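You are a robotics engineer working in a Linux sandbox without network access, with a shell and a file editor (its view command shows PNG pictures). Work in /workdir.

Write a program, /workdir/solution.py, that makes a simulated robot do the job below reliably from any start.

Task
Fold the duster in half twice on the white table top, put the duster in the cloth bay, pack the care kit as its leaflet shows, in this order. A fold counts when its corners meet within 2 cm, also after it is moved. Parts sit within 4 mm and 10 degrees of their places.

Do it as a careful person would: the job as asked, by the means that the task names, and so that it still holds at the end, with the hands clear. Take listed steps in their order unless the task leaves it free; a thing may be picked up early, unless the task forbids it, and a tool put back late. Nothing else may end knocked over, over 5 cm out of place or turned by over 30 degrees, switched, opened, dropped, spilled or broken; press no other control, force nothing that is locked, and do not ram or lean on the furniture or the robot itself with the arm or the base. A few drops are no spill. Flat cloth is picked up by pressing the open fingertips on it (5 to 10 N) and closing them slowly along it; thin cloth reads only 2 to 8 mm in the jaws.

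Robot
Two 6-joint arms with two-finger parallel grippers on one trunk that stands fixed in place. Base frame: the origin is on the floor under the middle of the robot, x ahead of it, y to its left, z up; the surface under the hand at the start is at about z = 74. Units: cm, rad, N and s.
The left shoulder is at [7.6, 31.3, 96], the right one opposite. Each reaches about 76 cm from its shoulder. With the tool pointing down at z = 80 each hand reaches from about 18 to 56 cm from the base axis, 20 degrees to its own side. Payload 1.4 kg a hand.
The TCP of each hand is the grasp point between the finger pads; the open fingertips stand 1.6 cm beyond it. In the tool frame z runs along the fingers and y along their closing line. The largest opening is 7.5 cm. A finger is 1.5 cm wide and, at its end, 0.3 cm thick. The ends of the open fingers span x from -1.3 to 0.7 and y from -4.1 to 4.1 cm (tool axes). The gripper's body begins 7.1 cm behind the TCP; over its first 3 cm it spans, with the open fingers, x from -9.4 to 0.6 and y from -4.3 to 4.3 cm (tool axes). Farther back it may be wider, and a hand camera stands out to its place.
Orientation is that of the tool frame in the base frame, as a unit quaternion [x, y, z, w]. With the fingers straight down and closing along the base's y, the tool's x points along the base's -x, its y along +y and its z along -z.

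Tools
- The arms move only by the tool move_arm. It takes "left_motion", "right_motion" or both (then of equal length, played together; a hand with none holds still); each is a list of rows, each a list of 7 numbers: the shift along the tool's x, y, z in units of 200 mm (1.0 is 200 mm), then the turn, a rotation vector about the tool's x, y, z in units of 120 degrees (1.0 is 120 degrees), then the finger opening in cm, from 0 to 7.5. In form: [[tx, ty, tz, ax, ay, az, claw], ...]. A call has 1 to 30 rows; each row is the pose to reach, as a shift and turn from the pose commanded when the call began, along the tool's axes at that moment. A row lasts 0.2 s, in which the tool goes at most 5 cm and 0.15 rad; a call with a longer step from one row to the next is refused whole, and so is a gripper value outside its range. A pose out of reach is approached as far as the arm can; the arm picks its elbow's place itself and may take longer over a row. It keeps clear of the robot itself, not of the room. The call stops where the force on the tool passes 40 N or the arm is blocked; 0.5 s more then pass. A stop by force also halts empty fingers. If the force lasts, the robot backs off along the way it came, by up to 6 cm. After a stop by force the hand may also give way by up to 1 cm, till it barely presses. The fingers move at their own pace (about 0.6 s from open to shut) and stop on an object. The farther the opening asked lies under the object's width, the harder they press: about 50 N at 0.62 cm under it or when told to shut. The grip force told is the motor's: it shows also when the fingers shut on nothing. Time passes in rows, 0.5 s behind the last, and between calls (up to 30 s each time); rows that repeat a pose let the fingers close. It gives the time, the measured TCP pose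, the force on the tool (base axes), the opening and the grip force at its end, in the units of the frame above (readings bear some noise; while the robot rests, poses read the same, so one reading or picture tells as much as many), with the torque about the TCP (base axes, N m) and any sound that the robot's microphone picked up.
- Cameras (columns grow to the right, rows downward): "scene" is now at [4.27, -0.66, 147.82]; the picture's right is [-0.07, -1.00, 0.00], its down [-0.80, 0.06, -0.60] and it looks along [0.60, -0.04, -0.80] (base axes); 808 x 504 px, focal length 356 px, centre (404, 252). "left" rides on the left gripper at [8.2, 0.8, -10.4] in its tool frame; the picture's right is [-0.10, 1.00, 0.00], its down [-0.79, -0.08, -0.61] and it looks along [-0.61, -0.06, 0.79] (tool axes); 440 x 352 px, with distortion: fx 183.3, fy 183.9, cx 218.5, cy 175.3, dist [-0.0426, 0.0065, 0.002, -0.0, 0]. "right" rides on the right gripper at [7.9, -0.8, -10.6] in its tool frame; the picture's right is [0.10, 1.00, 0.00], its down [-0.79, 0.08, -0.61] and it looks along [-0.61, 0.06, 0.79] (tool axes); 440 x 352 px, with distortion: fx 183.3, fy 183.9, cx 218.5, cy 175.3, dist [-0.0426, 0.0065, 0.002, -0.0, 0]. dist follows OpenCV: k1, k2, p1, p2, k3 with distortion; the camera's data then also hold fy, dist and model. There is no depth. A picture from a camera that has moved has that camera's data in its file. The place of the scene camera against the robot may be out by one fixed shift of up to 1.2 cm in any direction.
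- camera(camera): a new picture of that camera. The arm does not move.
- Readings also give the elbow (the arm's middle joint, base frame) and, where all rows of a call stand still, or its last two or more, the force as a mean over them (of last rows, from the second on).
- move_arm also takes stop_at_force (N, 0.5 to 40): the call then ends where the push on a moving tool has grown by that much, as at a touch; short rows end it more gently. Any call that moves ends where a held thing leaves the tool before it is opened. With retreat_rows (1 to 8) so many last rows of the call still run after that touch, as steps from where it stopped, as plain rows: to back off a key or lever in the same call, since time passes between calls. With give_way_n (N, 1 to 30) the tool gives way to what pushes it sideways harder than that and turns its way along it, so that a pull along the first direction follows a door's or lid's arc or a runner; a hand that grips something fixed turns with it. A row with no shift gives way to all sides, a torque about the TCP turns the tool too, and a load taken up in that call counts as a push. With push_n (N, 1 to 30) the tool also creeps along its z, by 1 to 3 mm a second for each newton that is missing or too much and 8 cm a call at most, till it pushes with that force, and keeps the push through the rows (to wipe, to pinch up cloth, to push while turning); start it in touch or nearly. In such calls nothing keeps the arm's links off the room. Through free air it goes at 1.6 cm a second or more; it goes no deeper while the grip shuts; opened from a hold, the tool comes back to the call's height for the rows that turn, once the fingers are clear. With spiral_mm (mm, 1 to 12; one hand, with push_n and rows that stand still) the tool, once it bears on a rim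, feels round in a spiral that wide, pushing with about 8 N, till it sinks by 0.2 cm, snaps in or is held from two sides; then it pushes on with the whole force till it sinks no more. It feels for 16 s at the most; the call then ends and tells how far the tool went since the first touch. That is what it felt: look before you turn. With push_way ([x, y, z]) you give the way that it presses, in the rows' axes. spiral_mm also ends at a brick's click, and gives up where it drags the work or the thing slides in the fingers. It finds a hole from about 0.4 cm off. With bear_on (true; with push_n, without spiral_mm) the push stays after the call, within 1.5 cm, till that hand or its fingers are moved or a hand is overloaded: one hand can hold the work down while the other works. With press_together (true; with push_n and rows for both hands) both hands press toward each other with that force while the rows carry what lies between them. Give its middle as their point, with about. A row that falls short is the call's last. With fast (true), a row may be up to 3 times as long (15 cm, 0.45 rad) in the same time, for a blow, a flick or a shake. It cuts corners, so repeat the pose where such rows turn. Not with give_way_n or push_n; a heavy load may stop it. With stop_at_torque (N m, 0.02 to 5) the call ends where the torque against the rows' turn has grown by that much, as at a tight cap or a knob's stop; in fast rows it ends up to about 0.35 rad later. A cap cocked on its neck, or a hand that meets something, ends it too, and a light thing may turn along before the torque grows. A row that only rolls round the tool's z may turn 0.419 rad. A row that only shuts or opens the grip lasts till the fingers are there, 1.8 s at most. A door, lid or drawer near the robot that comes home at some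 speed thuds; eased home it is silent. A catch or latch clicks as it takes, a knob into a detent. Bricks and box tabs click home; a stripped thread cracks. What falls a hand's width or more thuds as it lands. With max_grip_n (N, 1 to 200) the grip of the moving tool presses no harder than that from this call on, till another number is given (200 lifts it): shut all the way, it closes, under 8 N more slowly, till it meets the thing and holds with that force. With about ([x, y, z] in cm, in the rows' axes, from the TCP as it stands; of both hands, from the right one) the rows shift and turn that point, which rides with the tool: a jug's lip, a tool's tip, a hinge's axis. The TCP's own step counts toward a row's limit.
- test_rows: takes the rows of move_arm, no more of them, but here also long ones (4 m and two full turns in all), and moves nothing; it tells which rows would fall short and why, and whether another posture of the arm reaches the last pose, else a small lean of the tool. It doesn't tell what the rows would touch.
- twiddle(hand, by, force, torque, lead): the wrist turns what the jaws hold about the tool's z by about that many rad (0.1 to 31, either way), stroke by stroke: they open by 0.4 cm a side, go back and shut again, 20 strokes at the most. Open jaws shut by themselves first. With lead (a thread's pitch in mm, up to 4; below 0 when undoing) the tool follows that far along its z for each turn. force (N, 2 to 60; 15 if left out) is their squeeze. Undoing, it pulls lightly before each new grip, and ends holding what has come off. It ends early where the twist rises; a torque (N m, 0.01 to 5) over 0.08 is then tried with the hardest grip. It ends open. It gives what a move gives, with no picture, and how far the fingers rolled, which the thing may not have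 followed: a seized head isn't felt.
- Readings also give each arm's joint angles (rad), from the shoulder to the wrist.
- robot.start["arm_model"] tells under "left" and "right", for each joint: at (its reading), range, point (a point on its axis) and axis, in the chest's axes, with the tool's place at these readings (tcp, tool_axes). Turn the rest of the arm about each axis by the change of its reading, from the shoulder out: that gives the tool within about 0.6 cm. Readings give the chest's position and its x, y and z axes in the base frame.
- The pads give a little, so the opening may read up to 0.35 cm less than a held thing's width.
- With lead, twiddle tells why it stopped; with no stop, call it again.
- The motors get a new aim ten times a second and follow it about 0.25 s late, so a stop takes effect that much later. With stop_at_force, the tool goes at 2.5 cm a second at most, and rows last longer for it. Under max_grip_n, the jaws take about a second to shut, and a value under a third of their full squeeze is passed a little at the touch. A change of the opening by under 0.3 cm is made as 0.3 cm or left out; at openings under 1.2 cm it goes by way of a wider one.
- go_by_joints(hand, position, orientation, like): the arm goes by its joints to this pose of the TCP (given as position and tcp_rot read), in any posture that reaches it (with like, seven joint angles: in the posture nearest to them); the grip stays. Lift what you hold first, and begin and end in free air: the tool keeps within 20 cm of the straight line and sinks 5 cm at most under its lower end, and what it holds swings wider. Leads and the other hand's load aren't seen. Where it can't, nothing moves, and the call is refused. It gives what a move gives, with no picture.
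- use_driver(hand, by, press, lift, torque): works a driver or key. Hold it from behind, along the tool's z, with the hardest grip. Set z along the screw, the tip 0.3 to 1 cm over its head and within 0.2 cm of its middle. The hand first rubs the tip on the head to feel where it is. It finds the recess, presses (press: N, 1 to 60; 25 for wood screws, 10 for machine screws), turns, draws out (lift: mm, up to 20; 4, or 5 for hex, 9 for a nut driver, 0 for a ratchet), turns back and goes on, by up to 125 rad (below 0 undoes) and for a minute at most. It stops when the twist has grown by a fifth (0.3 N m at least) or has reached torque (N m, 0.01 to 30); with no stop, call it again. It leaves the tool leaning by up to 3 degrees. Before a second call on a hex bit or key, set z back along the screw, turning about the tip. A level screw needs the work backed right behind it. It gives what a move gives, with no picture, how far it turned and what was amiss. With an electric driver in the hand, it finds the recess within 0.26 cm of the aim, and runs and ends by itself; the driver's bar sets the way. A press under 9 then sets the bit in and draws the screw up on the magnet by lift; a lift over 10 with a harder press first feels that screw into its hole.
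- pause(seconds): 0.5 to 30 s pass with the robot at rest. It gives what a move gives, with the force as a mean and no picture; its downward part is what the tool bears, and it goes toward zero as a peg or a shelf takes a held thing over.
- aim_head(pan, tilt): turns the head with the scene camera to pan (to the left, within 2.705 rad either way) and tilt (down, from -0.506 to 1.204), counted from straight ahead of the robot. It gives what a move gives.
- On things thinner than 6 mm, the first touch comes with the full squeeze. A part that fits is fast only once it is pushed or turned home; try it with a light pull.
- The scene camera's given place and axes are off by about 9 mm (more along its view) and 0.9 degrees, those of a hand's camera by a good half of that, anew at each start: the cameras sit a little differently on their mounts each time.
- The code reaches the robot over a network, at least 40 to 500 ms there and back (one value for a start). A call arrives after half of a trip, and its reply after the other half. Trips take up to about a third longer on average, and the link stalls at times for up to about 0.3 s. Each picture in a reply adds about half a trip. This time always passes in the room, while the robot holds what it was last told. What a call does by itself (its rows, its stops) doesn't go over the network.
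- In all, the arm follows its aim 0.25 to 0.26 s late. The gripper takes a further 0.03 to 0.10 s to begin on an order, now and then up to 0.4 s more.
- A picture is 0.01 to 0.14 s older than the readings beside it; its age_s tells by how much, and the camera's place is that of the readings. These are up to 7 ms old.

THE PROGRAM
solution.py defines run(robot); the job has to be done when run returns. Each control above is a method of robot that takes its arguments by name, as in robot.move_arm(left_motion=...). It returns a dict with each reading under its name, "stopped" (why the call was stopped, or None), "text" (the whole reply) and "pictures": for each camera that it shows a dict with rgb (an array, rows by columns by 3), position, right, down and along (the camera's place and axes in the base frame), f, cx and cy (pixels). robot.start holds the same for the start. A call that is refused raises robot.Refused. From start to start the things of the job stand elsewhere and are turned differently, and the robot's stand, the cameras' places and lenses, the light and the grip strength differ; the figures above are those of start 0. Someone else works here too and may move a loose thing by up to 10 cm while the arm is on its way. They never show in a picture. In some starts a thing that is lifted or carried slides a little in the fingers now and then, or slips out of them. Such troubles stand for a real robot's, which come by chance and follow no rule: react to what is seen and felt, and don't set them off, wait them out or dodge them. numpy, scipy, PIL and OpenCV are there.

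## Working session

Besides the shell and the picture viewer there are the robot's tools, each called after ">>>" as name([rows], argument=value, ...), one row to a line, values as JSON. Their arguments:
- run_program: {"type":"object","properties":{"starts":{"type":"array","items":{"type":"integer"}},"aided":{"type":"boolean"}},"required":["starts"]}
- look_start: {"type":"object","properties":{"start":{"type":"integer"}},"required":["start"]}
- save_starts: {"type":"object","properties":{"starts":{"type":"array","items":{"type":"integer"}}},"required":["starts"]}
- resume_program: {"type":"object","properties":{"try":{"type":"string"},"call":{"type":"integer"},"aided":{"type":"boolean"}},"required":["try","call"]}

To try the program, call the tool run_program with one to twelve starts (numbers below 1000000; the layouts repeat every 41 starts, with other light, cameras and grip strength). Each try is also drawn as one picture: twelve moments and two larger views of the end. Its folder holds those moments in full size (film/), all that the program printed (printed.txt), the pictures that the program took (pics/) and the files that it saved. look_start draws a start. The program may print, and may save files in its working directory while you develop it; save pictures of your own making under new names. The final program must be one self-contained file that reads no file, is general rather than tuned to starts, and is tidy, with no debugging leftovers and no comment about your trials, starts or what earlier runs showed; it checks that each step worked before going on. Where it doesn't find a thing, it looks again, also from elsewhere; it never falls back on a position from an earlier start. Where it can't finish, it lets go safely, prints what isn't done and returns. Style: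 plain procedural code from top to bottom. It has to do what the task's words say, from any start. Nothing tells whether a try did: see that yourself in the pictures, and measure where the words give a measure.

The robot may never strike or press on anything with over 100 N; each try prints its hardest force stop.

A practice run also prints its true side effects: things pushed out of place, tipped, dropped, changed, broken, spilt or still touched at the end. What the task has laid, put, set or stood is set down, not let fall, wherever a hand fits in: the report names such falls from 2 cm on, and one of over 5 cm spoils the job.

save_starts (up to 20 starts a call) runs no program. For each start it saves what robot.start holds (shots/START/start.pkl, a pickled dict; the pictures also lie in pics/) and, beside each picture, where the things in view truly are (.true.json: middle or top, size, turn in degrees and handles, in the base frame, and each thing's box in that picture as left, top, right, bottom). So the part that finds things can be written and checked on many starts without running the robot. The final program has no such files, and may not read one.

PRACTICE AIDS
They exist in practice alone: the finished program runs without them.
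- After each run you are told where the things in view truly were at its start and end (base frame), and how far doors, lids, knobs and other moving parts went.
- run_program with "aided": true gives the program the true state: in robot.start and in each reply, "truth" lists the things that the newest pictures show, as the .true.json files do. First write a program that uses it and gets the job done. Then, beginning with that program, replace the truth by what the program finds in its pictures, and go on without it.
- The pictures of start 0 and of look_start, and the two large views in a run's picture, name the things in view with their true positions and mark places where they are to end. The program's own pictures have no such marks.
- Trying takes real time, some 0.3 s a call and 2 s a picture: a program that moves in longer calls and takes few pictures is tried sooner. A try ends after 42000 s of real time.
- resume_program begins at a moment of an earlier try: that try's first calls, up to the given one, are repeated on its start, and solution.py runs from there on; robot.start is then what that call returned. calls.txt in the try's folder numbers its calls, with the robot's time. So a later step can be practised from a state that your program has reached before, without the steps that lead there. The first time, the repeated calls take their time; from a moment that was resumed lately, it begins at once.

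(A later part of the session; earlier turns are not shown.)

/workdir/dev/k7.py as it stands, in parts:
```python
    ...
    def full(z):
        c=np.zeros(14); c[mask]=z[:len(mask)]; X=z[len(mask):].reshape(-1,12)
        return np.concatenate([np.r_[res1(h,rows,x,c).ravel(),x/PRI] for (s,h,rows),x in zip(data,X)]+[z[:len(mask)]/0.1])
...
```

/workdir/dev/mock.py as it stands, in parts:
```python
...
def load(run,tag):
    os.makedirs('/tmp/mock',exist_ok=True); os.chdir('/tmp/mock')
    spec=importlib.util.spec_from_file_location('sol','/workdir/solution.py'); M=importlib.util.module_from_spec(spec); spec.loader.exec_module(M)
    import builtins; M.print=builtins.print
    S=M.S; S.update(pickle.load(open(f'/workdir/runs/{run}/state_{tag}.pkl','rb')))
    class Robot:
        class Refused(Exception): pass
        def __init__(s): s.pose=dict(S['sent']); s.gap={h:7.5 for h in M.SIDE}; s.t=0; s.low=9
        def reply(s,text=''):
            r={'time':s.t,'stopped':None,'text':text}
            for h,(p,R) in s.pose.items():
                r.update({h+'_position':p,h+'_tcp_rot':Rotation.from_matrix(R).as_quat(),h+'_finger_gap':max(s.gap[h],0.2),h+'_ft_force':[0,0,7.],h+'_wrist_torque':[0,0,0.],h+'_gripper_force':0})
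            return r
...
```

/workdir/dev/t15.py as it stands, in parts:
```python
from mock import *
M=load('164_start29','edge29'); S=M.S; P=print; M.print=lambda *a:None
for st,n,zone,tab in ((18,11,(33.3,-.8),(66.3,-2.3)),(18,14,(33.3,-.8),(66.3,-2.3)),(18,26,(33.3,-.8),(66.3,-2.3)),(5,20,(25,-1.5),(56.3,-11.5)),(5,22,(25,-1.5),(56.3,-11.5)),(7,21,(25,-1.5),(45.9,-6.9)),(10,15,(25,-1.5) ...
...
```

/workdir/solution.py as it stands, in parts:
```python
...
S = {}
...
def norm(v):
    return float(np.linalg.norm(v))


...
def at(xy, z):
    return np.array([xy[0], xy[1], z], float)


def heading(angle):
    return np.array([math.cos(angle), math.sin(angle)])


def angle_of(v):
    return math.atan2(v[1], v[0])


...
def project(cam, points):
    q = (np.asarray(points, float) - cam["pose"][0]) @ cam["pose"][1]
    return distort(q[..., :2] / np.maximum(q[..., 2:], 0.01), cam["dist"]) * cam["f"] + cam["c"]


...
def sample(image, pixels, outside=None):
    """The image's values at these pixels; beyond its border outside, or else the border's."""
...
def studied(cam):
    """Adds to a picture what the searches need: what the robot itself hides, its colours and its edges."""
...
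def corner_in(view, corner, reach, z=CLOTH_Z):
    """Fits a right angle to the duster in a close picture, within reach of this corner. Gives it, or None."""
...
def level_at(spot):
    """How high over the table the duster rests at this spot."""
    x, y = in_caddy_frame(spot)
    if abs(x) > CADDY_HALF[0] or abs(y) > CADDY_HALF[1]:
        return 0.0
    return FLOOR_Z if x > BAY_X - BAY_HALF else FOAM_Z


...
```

View /tmp/m.png

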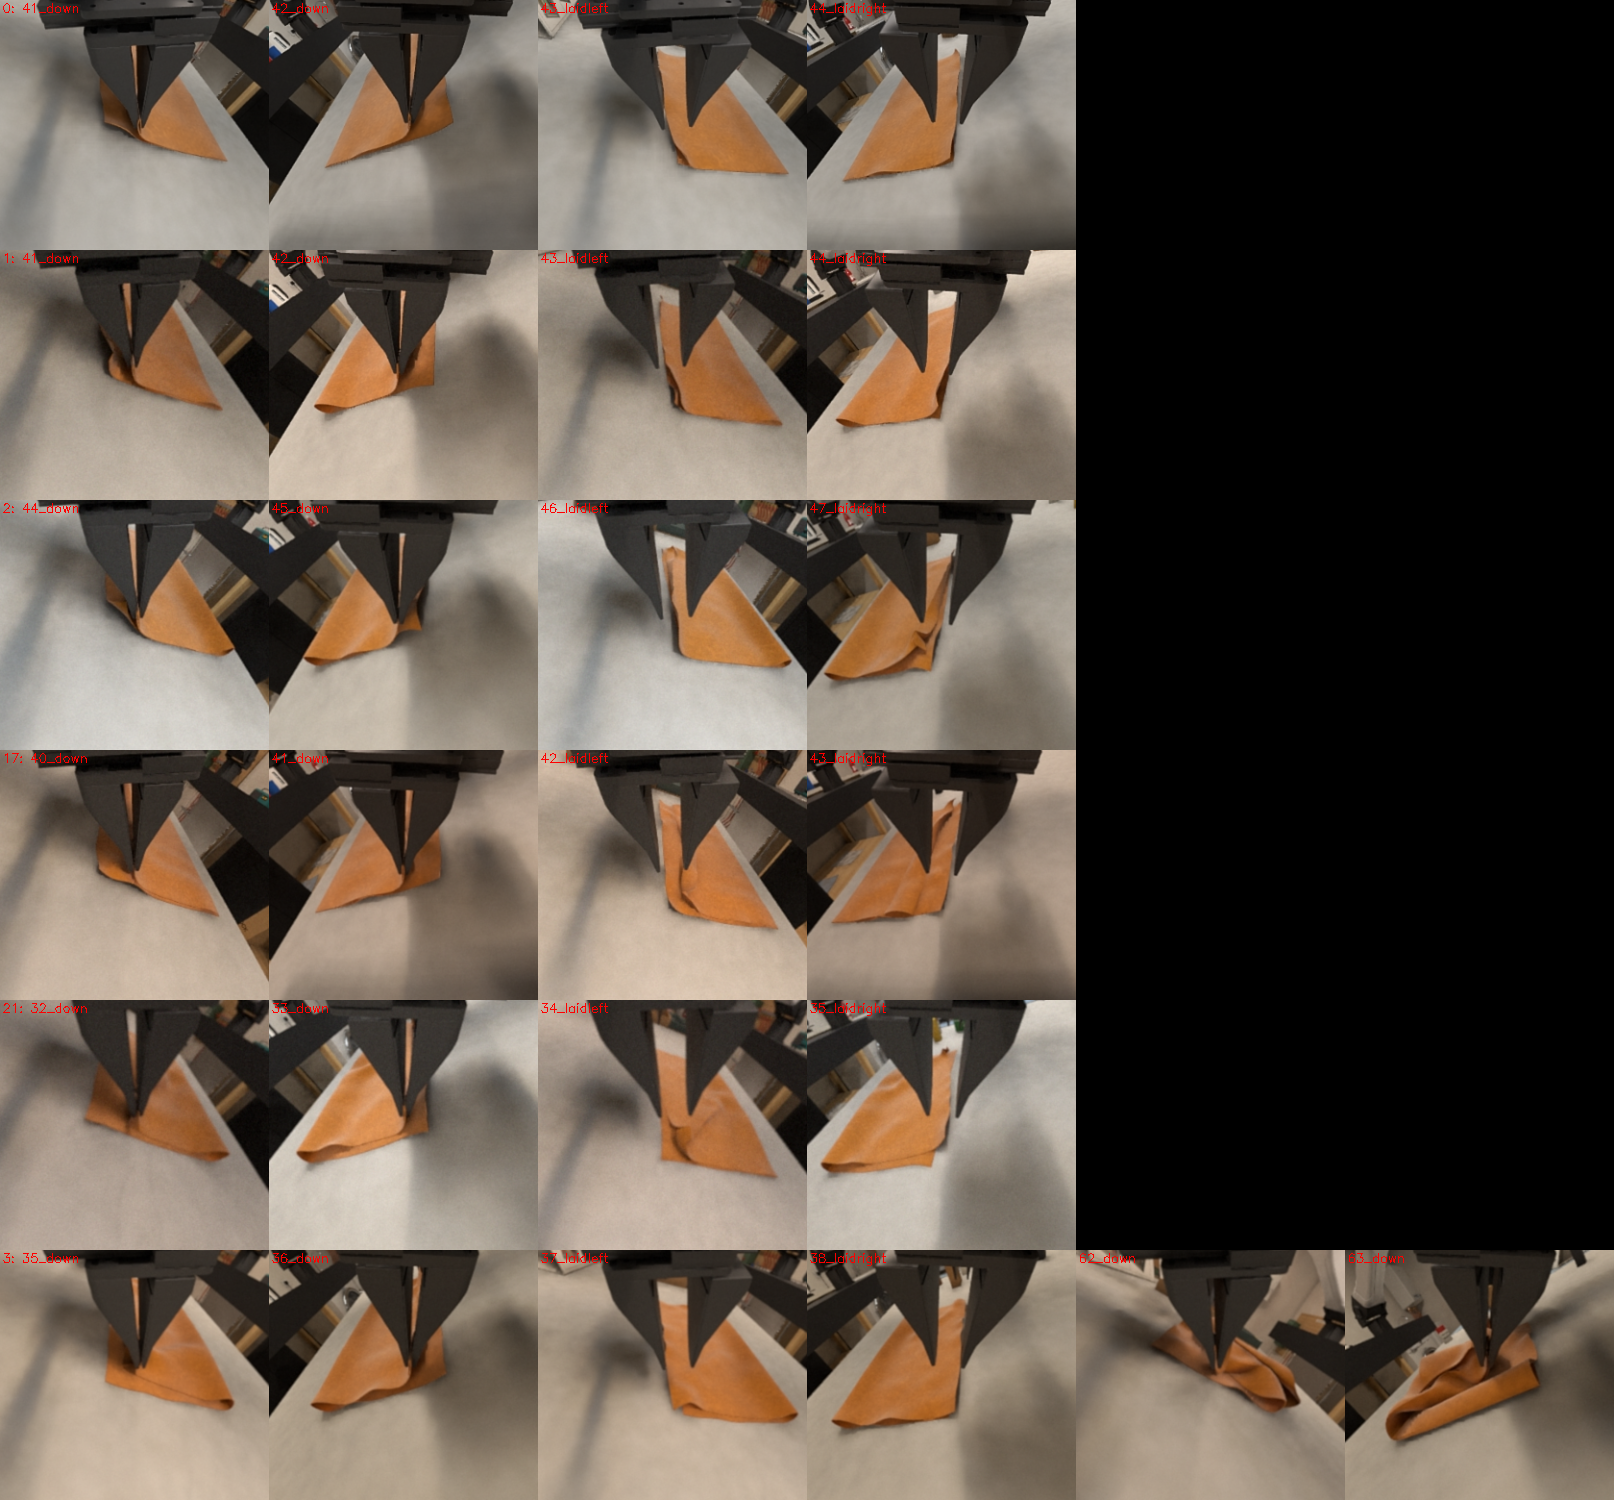

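```bash
cd /workdir/dev; grep -n "^def " c_see.py b_cal.py; sed -n '/^def studied/,/^def likeness/p' c_see.py; sed -n '/^def look/,/^$/p' c_see.py; sed -n '/^def begin/,/^$/p' b_cal.py; sed -n 305,378p d_parts.py
```

```text
c_see.py:18:def shape_of(size, is_round, edges, skin):
c_see.py:24:def box_shape(size, colour):
c_see.py:37:def round_shape(sections):
c_see.py:74:def level_edges(x, y, half_x, half_y, z, spacing, sides=(0, 1, 2, 3)):
c_see.py:86:def caddy_shape():
c_see.py:109:def finger_points(opening, side):
c_see.py:116:def studied(cam):
c_see.py:144:def look(name):
c_see.py:148:def likeness(view, colour):
c_see.py:156:def edges_seen(shape, view, places, R):
c_see.py:168:def support(shape, views, places, R, shaded=False):
c_see.py:189:def nearest_edges(view, pixels, normals, reach):
c_see.py:202:def fit_pose(shape, views, pose, spread, reaches=(5, 3, 2, 1.5)):
c_see.py:224:def grid(low, high, step):
c_see.py:228:def best_pose(shape, views, spots, z, turns, shaded=False):
c_see.py:241:def upper_part(shape, low):
c_see.py:246:def stances(name, fallen):
c_see.py:258:def colour_votes(colour, views, spots, heights):
c_see.py:276:def find_part(name, views, spots, level, fallen):
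c_see.py:292:def find_caddy(views):
b_cal.py:13:def gripper_silhouette(views):
b_cal.py:28:def features(cam, hidden):
b_cal.py:41:def matching_rays(a, b, pose_a, pose_b, slack):
b_cal.py:54:def arm_fix(hand, change, lean):
b_cal.py:61:def fit_calibration(views):
b_cal.py:113:def fit_mount(hand, views, tools):
b_cal.py:125:def calibrate():
b_cal.py:149:def begin(robot):
def studied(cam):
    """Adds to a picture what the searches need: what the robot itself hides, its colours and its edges."""
    rgb = cam["rgb"]
    pixels = np.dstack(np.meshgrid(np.arange(1.5, rgb.shape[1], 4), np.arange(1.5, rgb.shape[0], 4)))
    on_plate = np.zeros(pixels.shape[:2], bool)
    for level in PLATE[2] + np.array([0.2, -4.0, -8.0]):
        x, y, _ = np.moveaxis(on_plane(cam, pixels, level), -1, 0)
        on_plate |= (x < PLATE[0] + 1.2) & (np.abs(y) < PLATE[1]) & (cam["pose"][0][2] > level)
    hidden = cv2.resize(np.uint8(on_plate), rgb.shape[1::-1])
    if cam["name"] in SIDE:
        mounted = dict(cam, pose=S["fix"][cam["name"]]["mount"])
        below = int(project(mounted, [0.7, 0, -5.5])[1])
        hidden[below:] |= S["own gripper"][cam["name"]][below:]
        for side in (1, -1):
            cv2.fillPoly(hidden, [cv2.convexHull(np.int32(project(mounted, finger_points(cam["gap"], side)) + 0.5))], 1)
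        hidden = cv2.dilate(hidden, np.ones((7, 7), np.uint8))
    table = np.stack(np.meshgrid(np.arange(20.0, 75, 1.5), np.arange(-65.0, 45, 1.5), TABLE_Z), -1).reshape(-1, 3)
    seen = sample(rgb * (1 - hidden[..., None]), project(cam, table), 0).astype(float)
    seen = seen[(seen.min(1) > 0.68 * seen.max(1)) & (seen.min(1) > 0.6 * np.percentile(seen.min(1), 99))]
    logs = np.log((rgb + 6.0) / ((np.median(seen, 0) if len(seen) > 8 else np.full(3, 165.0)) + 6)).astype(np.float32)
    root = np.sqrt(rgb.astype(np.float32) + 4)
    soft = cv2.GaussianBlur(root, (0, 0), 0.9)
    across, down = cv2.Sobel(soft, -1, 1, 0, scale=1 / 8), cv2.Sobel(soft, -1, 0, 1, scale=1 / 8)
    return dict(cam, free=1 - hidden, root=root, likeness={},
                tones=np.dstack([logs[..., 0] - logs[..., 1], logs[..., 1] - logs[..., 2], logs.mean(2)]),
                slopes=np.dstack([(across ** 2).sum(2), (across * down).sum(2), (down ** 2).sum(2)]))


def look(name):
    return studied(picture(name))


def likeness(view, colour):
def look(name):
    return studied(picture(name))

def begin(robot):
    S.clear()
    S.update(robot=robot, read={}, pose={}, sent={}, aim={}, grip={hand: OPEN for hand in SIDE},
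             fix={hand: arm_fix(hand, np.zeros(15), np.zeros(2)) for hand in SIDE})
    S["own gripper"] = {}
    note(robot.start)
    resync("left", "right")
    closing = R[1] * [1, 1, 0] if PARTS[name]["round"] else np.round(R[1])
    return p * [1, 0, 1], rot(np.cross(R @ unit(closing), [0, 1, 0])) @ R


def holds(plan):
    return abs(gap(plan["hand"]) - plan["width"]) < 0.7


def let_go_of(plan, by=1.6):
    """Opens the fingers and lifts them clear of the part."""
    hand = plan["hand"]
    set_grip([hand], [min(plan["width"] + extra, OPEN) for extra in (0.3, by, by)])
    travel({hand: [raised(S["aim"][hand], 4.0 if plan["name"] != "bottle" else 8.0)]}, step=2.0)


def in_hand(plan, view, held):
    """The part's pose in the tool's frame as this picture shows it; it can slide or swing between the pads."""
    shape, down = PARTS[plan["name"]], -view["tool"][1][2] * [1, 0, 1]
    views = [dict(unhidden(view, placed(held[0], view["tool"])), pose=S["fix"][plan["hand"]]["mount"])]
    slides = np.array([down * slide + [x, 0, 0] for x, slide in grid((-0.15, 0.0), (0.15, 1.8), 0.15)])
    best = (float(support(shape, views, held[0][None], held[1], shaded=True)[0]) + 0.08, held)
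    for swing in (0.0, -0.06, 0.06, -0.13, 0.13, -0.22, 0.22):
        p, R = chain((TIP / 2, rot([0, swing, 0])), (held[0] - TIP / 2, held[1]))
        scores = support(shape, views, p + slides, R, shaded=True) - 0.1 * np.linalg.norm(slides, axis=1)
        p, R = fit_pose(shape, views, (p + slides[scores.argmax()], R), [0.06, 0.02, 0.1, 0, 0.02, 0.005], (2, 1.5))
        score = support(shape, views, p[None], R, shaded=True)[0] - 0.12 * norm(p - held[0]) - 0.6 * abs(swing)
        best = max(best, (float(score), (p, R)), key=lambda pair: pair[0])
    print("in hand", "%.2f" % best[0], held[0], best[1][0] - held[0], np.degrees(rotvec(best[1][1] @ held[1].T)))  # DEV
    return best[1]


def carry(plan, held, goal):
    """Carries the part till it is at the pose goal. Tells whether it is still in the hand."""
    hand, name = plan["hand"], plan["name"]
    S["parts"].pop(name, None)
    load = placed(PARTS[name]["edges"][0][::4], held)
    for _ in range(2):
        if go_over(hand, chain(goal, inverse(held)), load) and holds(plan):
            return True
        if not holds(plan):
            break
    S["lost at"] = S["pose"][hand][0]
    return False


def stand(plan, held):
    """Carries the part to its goal on the table and sets it down."""
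    hand, name, goal = plan["hand"], plan["name"], plan["goal"]
    if not carry(plan, held, raised(goal, 2.0)):
        return False
    held = in_hand(plan, look(hand), held)
    travel({hand: [chain(raised(goal, height), inverse(held)) for height in (1.0, 0.4, 0.0, -0.3)]}, step=1.0)
    st(hand, "stood")  # DEV
    S["parts"][name] = (at(chain(S["pose"][hand], held)[0], goal[0][2]), goal[1])
    let_go_of(plan)
    return True


def shift_part(hand, name, wanted, allowed):
    """Stands the part elsewhere, first moving a part that is in the way. Tells whether there was a way to try."""
    pitches = (-45, -30, -15, 0, 10, 20, 30, 40, 48, 53, 57, 58.5, 63)
    goals = standing_places(name, hand, wanted, allowed)
    plan = plan_move(hand, name, goals, pitches)
    loose = [other for other in S["parts"] if other != name and other not in S["packed"]]
    unhindered = plan or plan_move(hand, name, goals, pitches, loose)
    if plan is None and unhindered:
        cloud, spot = placed(hand_points(OPEN), tool_on(unhindered["start"], unhindered["grasp"])), S["parts"][name][0]
        for other in sorted(loose, key=lambda other: distances(cloud, obstacles()[other]).min())[:3]:
            goals = standing_places(other, hand, S["table"] + [-15, 48], lambda spots: (
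                np.linalg.norm(spots[:, None] - cloud[::8, :2], axis=2).min(1) > 8) & (spots[:, 1] > spot[1]))
            plan = plan or plan_move(hand, other, goals, pitches)
    if plan is None:
        return False
    if hand == "left" and S["aim"]["right"][0][1] > -25 or hand == "right" and S["aim"]["left"][0][1] < 45:
```

```bash
cd /workdir/dev; cat > t16.py <<'E'
from mock import *
import cv2
M=load('164_start29','edge29'); S=M.S; P=print; M.print=lambda *a:None; M.keep=lambda *a,**k:None
import importlib.util
spec=importlib.util.spec_from_file_location('sol2','/workdir/solution.py'); N=importlib.util.module_from_spec(spec); spec.loader.exec_module(N); M=N; S=M.S; M.print=lambda *a:None; M.keep=lambda *a,**k:None
ims=[]
for f in sorted(sum((glob.glob('/workdir/runs/'+g) for g in sys.argv[1:]),[])):
    d=pickle.load(open(f,'rb')); S.update(d['S']); view=M.studied(d['view']); corner=d['S']['far'][view['name']]
    z=M.CLOTH_Z+0.2+M.level_at(corner['tip'])
    seen=M.corner_in(view,dict(corner,legs=6.0),3.0,z); c=seen or corner
    a,b=(M.heading(M.angle_of(c['inward'])+s*math.pi/4) for s in (1,-1))
    st=np.arange(-2,8,0.04); pl=c['tip']+st[:,None,None]*a+st[None,:,None]*b
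    px=M.project(view,np.dstack([pl,np.full(pl.shape[:2],z)]))
    im=M.sample(view['rgb'],px)[:,:,::-1].copy()
    L=np.log(view['rgb'].astype(np.float32)@np.float32([.55,.35,.1])+6)
    hp=np.abs(cv2.GaussianBlur(L,(0,0),0.9)-cv2.GaussianBlur(L,(0,0),2.2))
    g=M.sample(hp,px); noise=np.median(g[110:,110:])
    e=cv2.applyColorMap(np.uint8(np.clip(g/0.06,0,1)*255),cv2.COLORMAP_JET)
    C=np.array(d['truth'][0])+M.at(d['gauge'],0); C=C[np.argsort(np.linalg.norm(C[:,:2]-c['tip'],axis=1))][:2 if 'chk1' in f else 4]
    for q in C: cv2.circle(im,(int(((q[:2]-c['tip'])@b+2)/.04),int(((q[:2]-c['tip'])@a+2)/.04)),3,(255,0,0),-1)
    for x in (im,e): cv2.drawMarker(x,(50,50),(0,200,0),0,9)
    cv2.putText(im,f.split('runs/')[1][4:-4].replace('start','')+' %.1f'%np.linalg.norm(C[:,None]-C,axis=2).max()+(' none' if not seen else ' B' if seen['blunt'] else ''),(2,14),0,0.45,(255,0,0),1)
    cv2.putText(e,'%.4f'%noise,(2,14),0,0.45,(255,255,255),1)
    ims.append(np.hstack([im,e]))
n=4
while len(ims)%n: ims.append(ims[0]*0)
cv2.imwrite('/tmp/m.png',np.vstack([np.hstack(ims[i:i+n]) for i in range(0,len(ims),n)]))
E
PYTHONPATH=.:$PYTHONPATH python3 t16.py '164*/v*chk*.pkl'
```

```text
(no output)
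```

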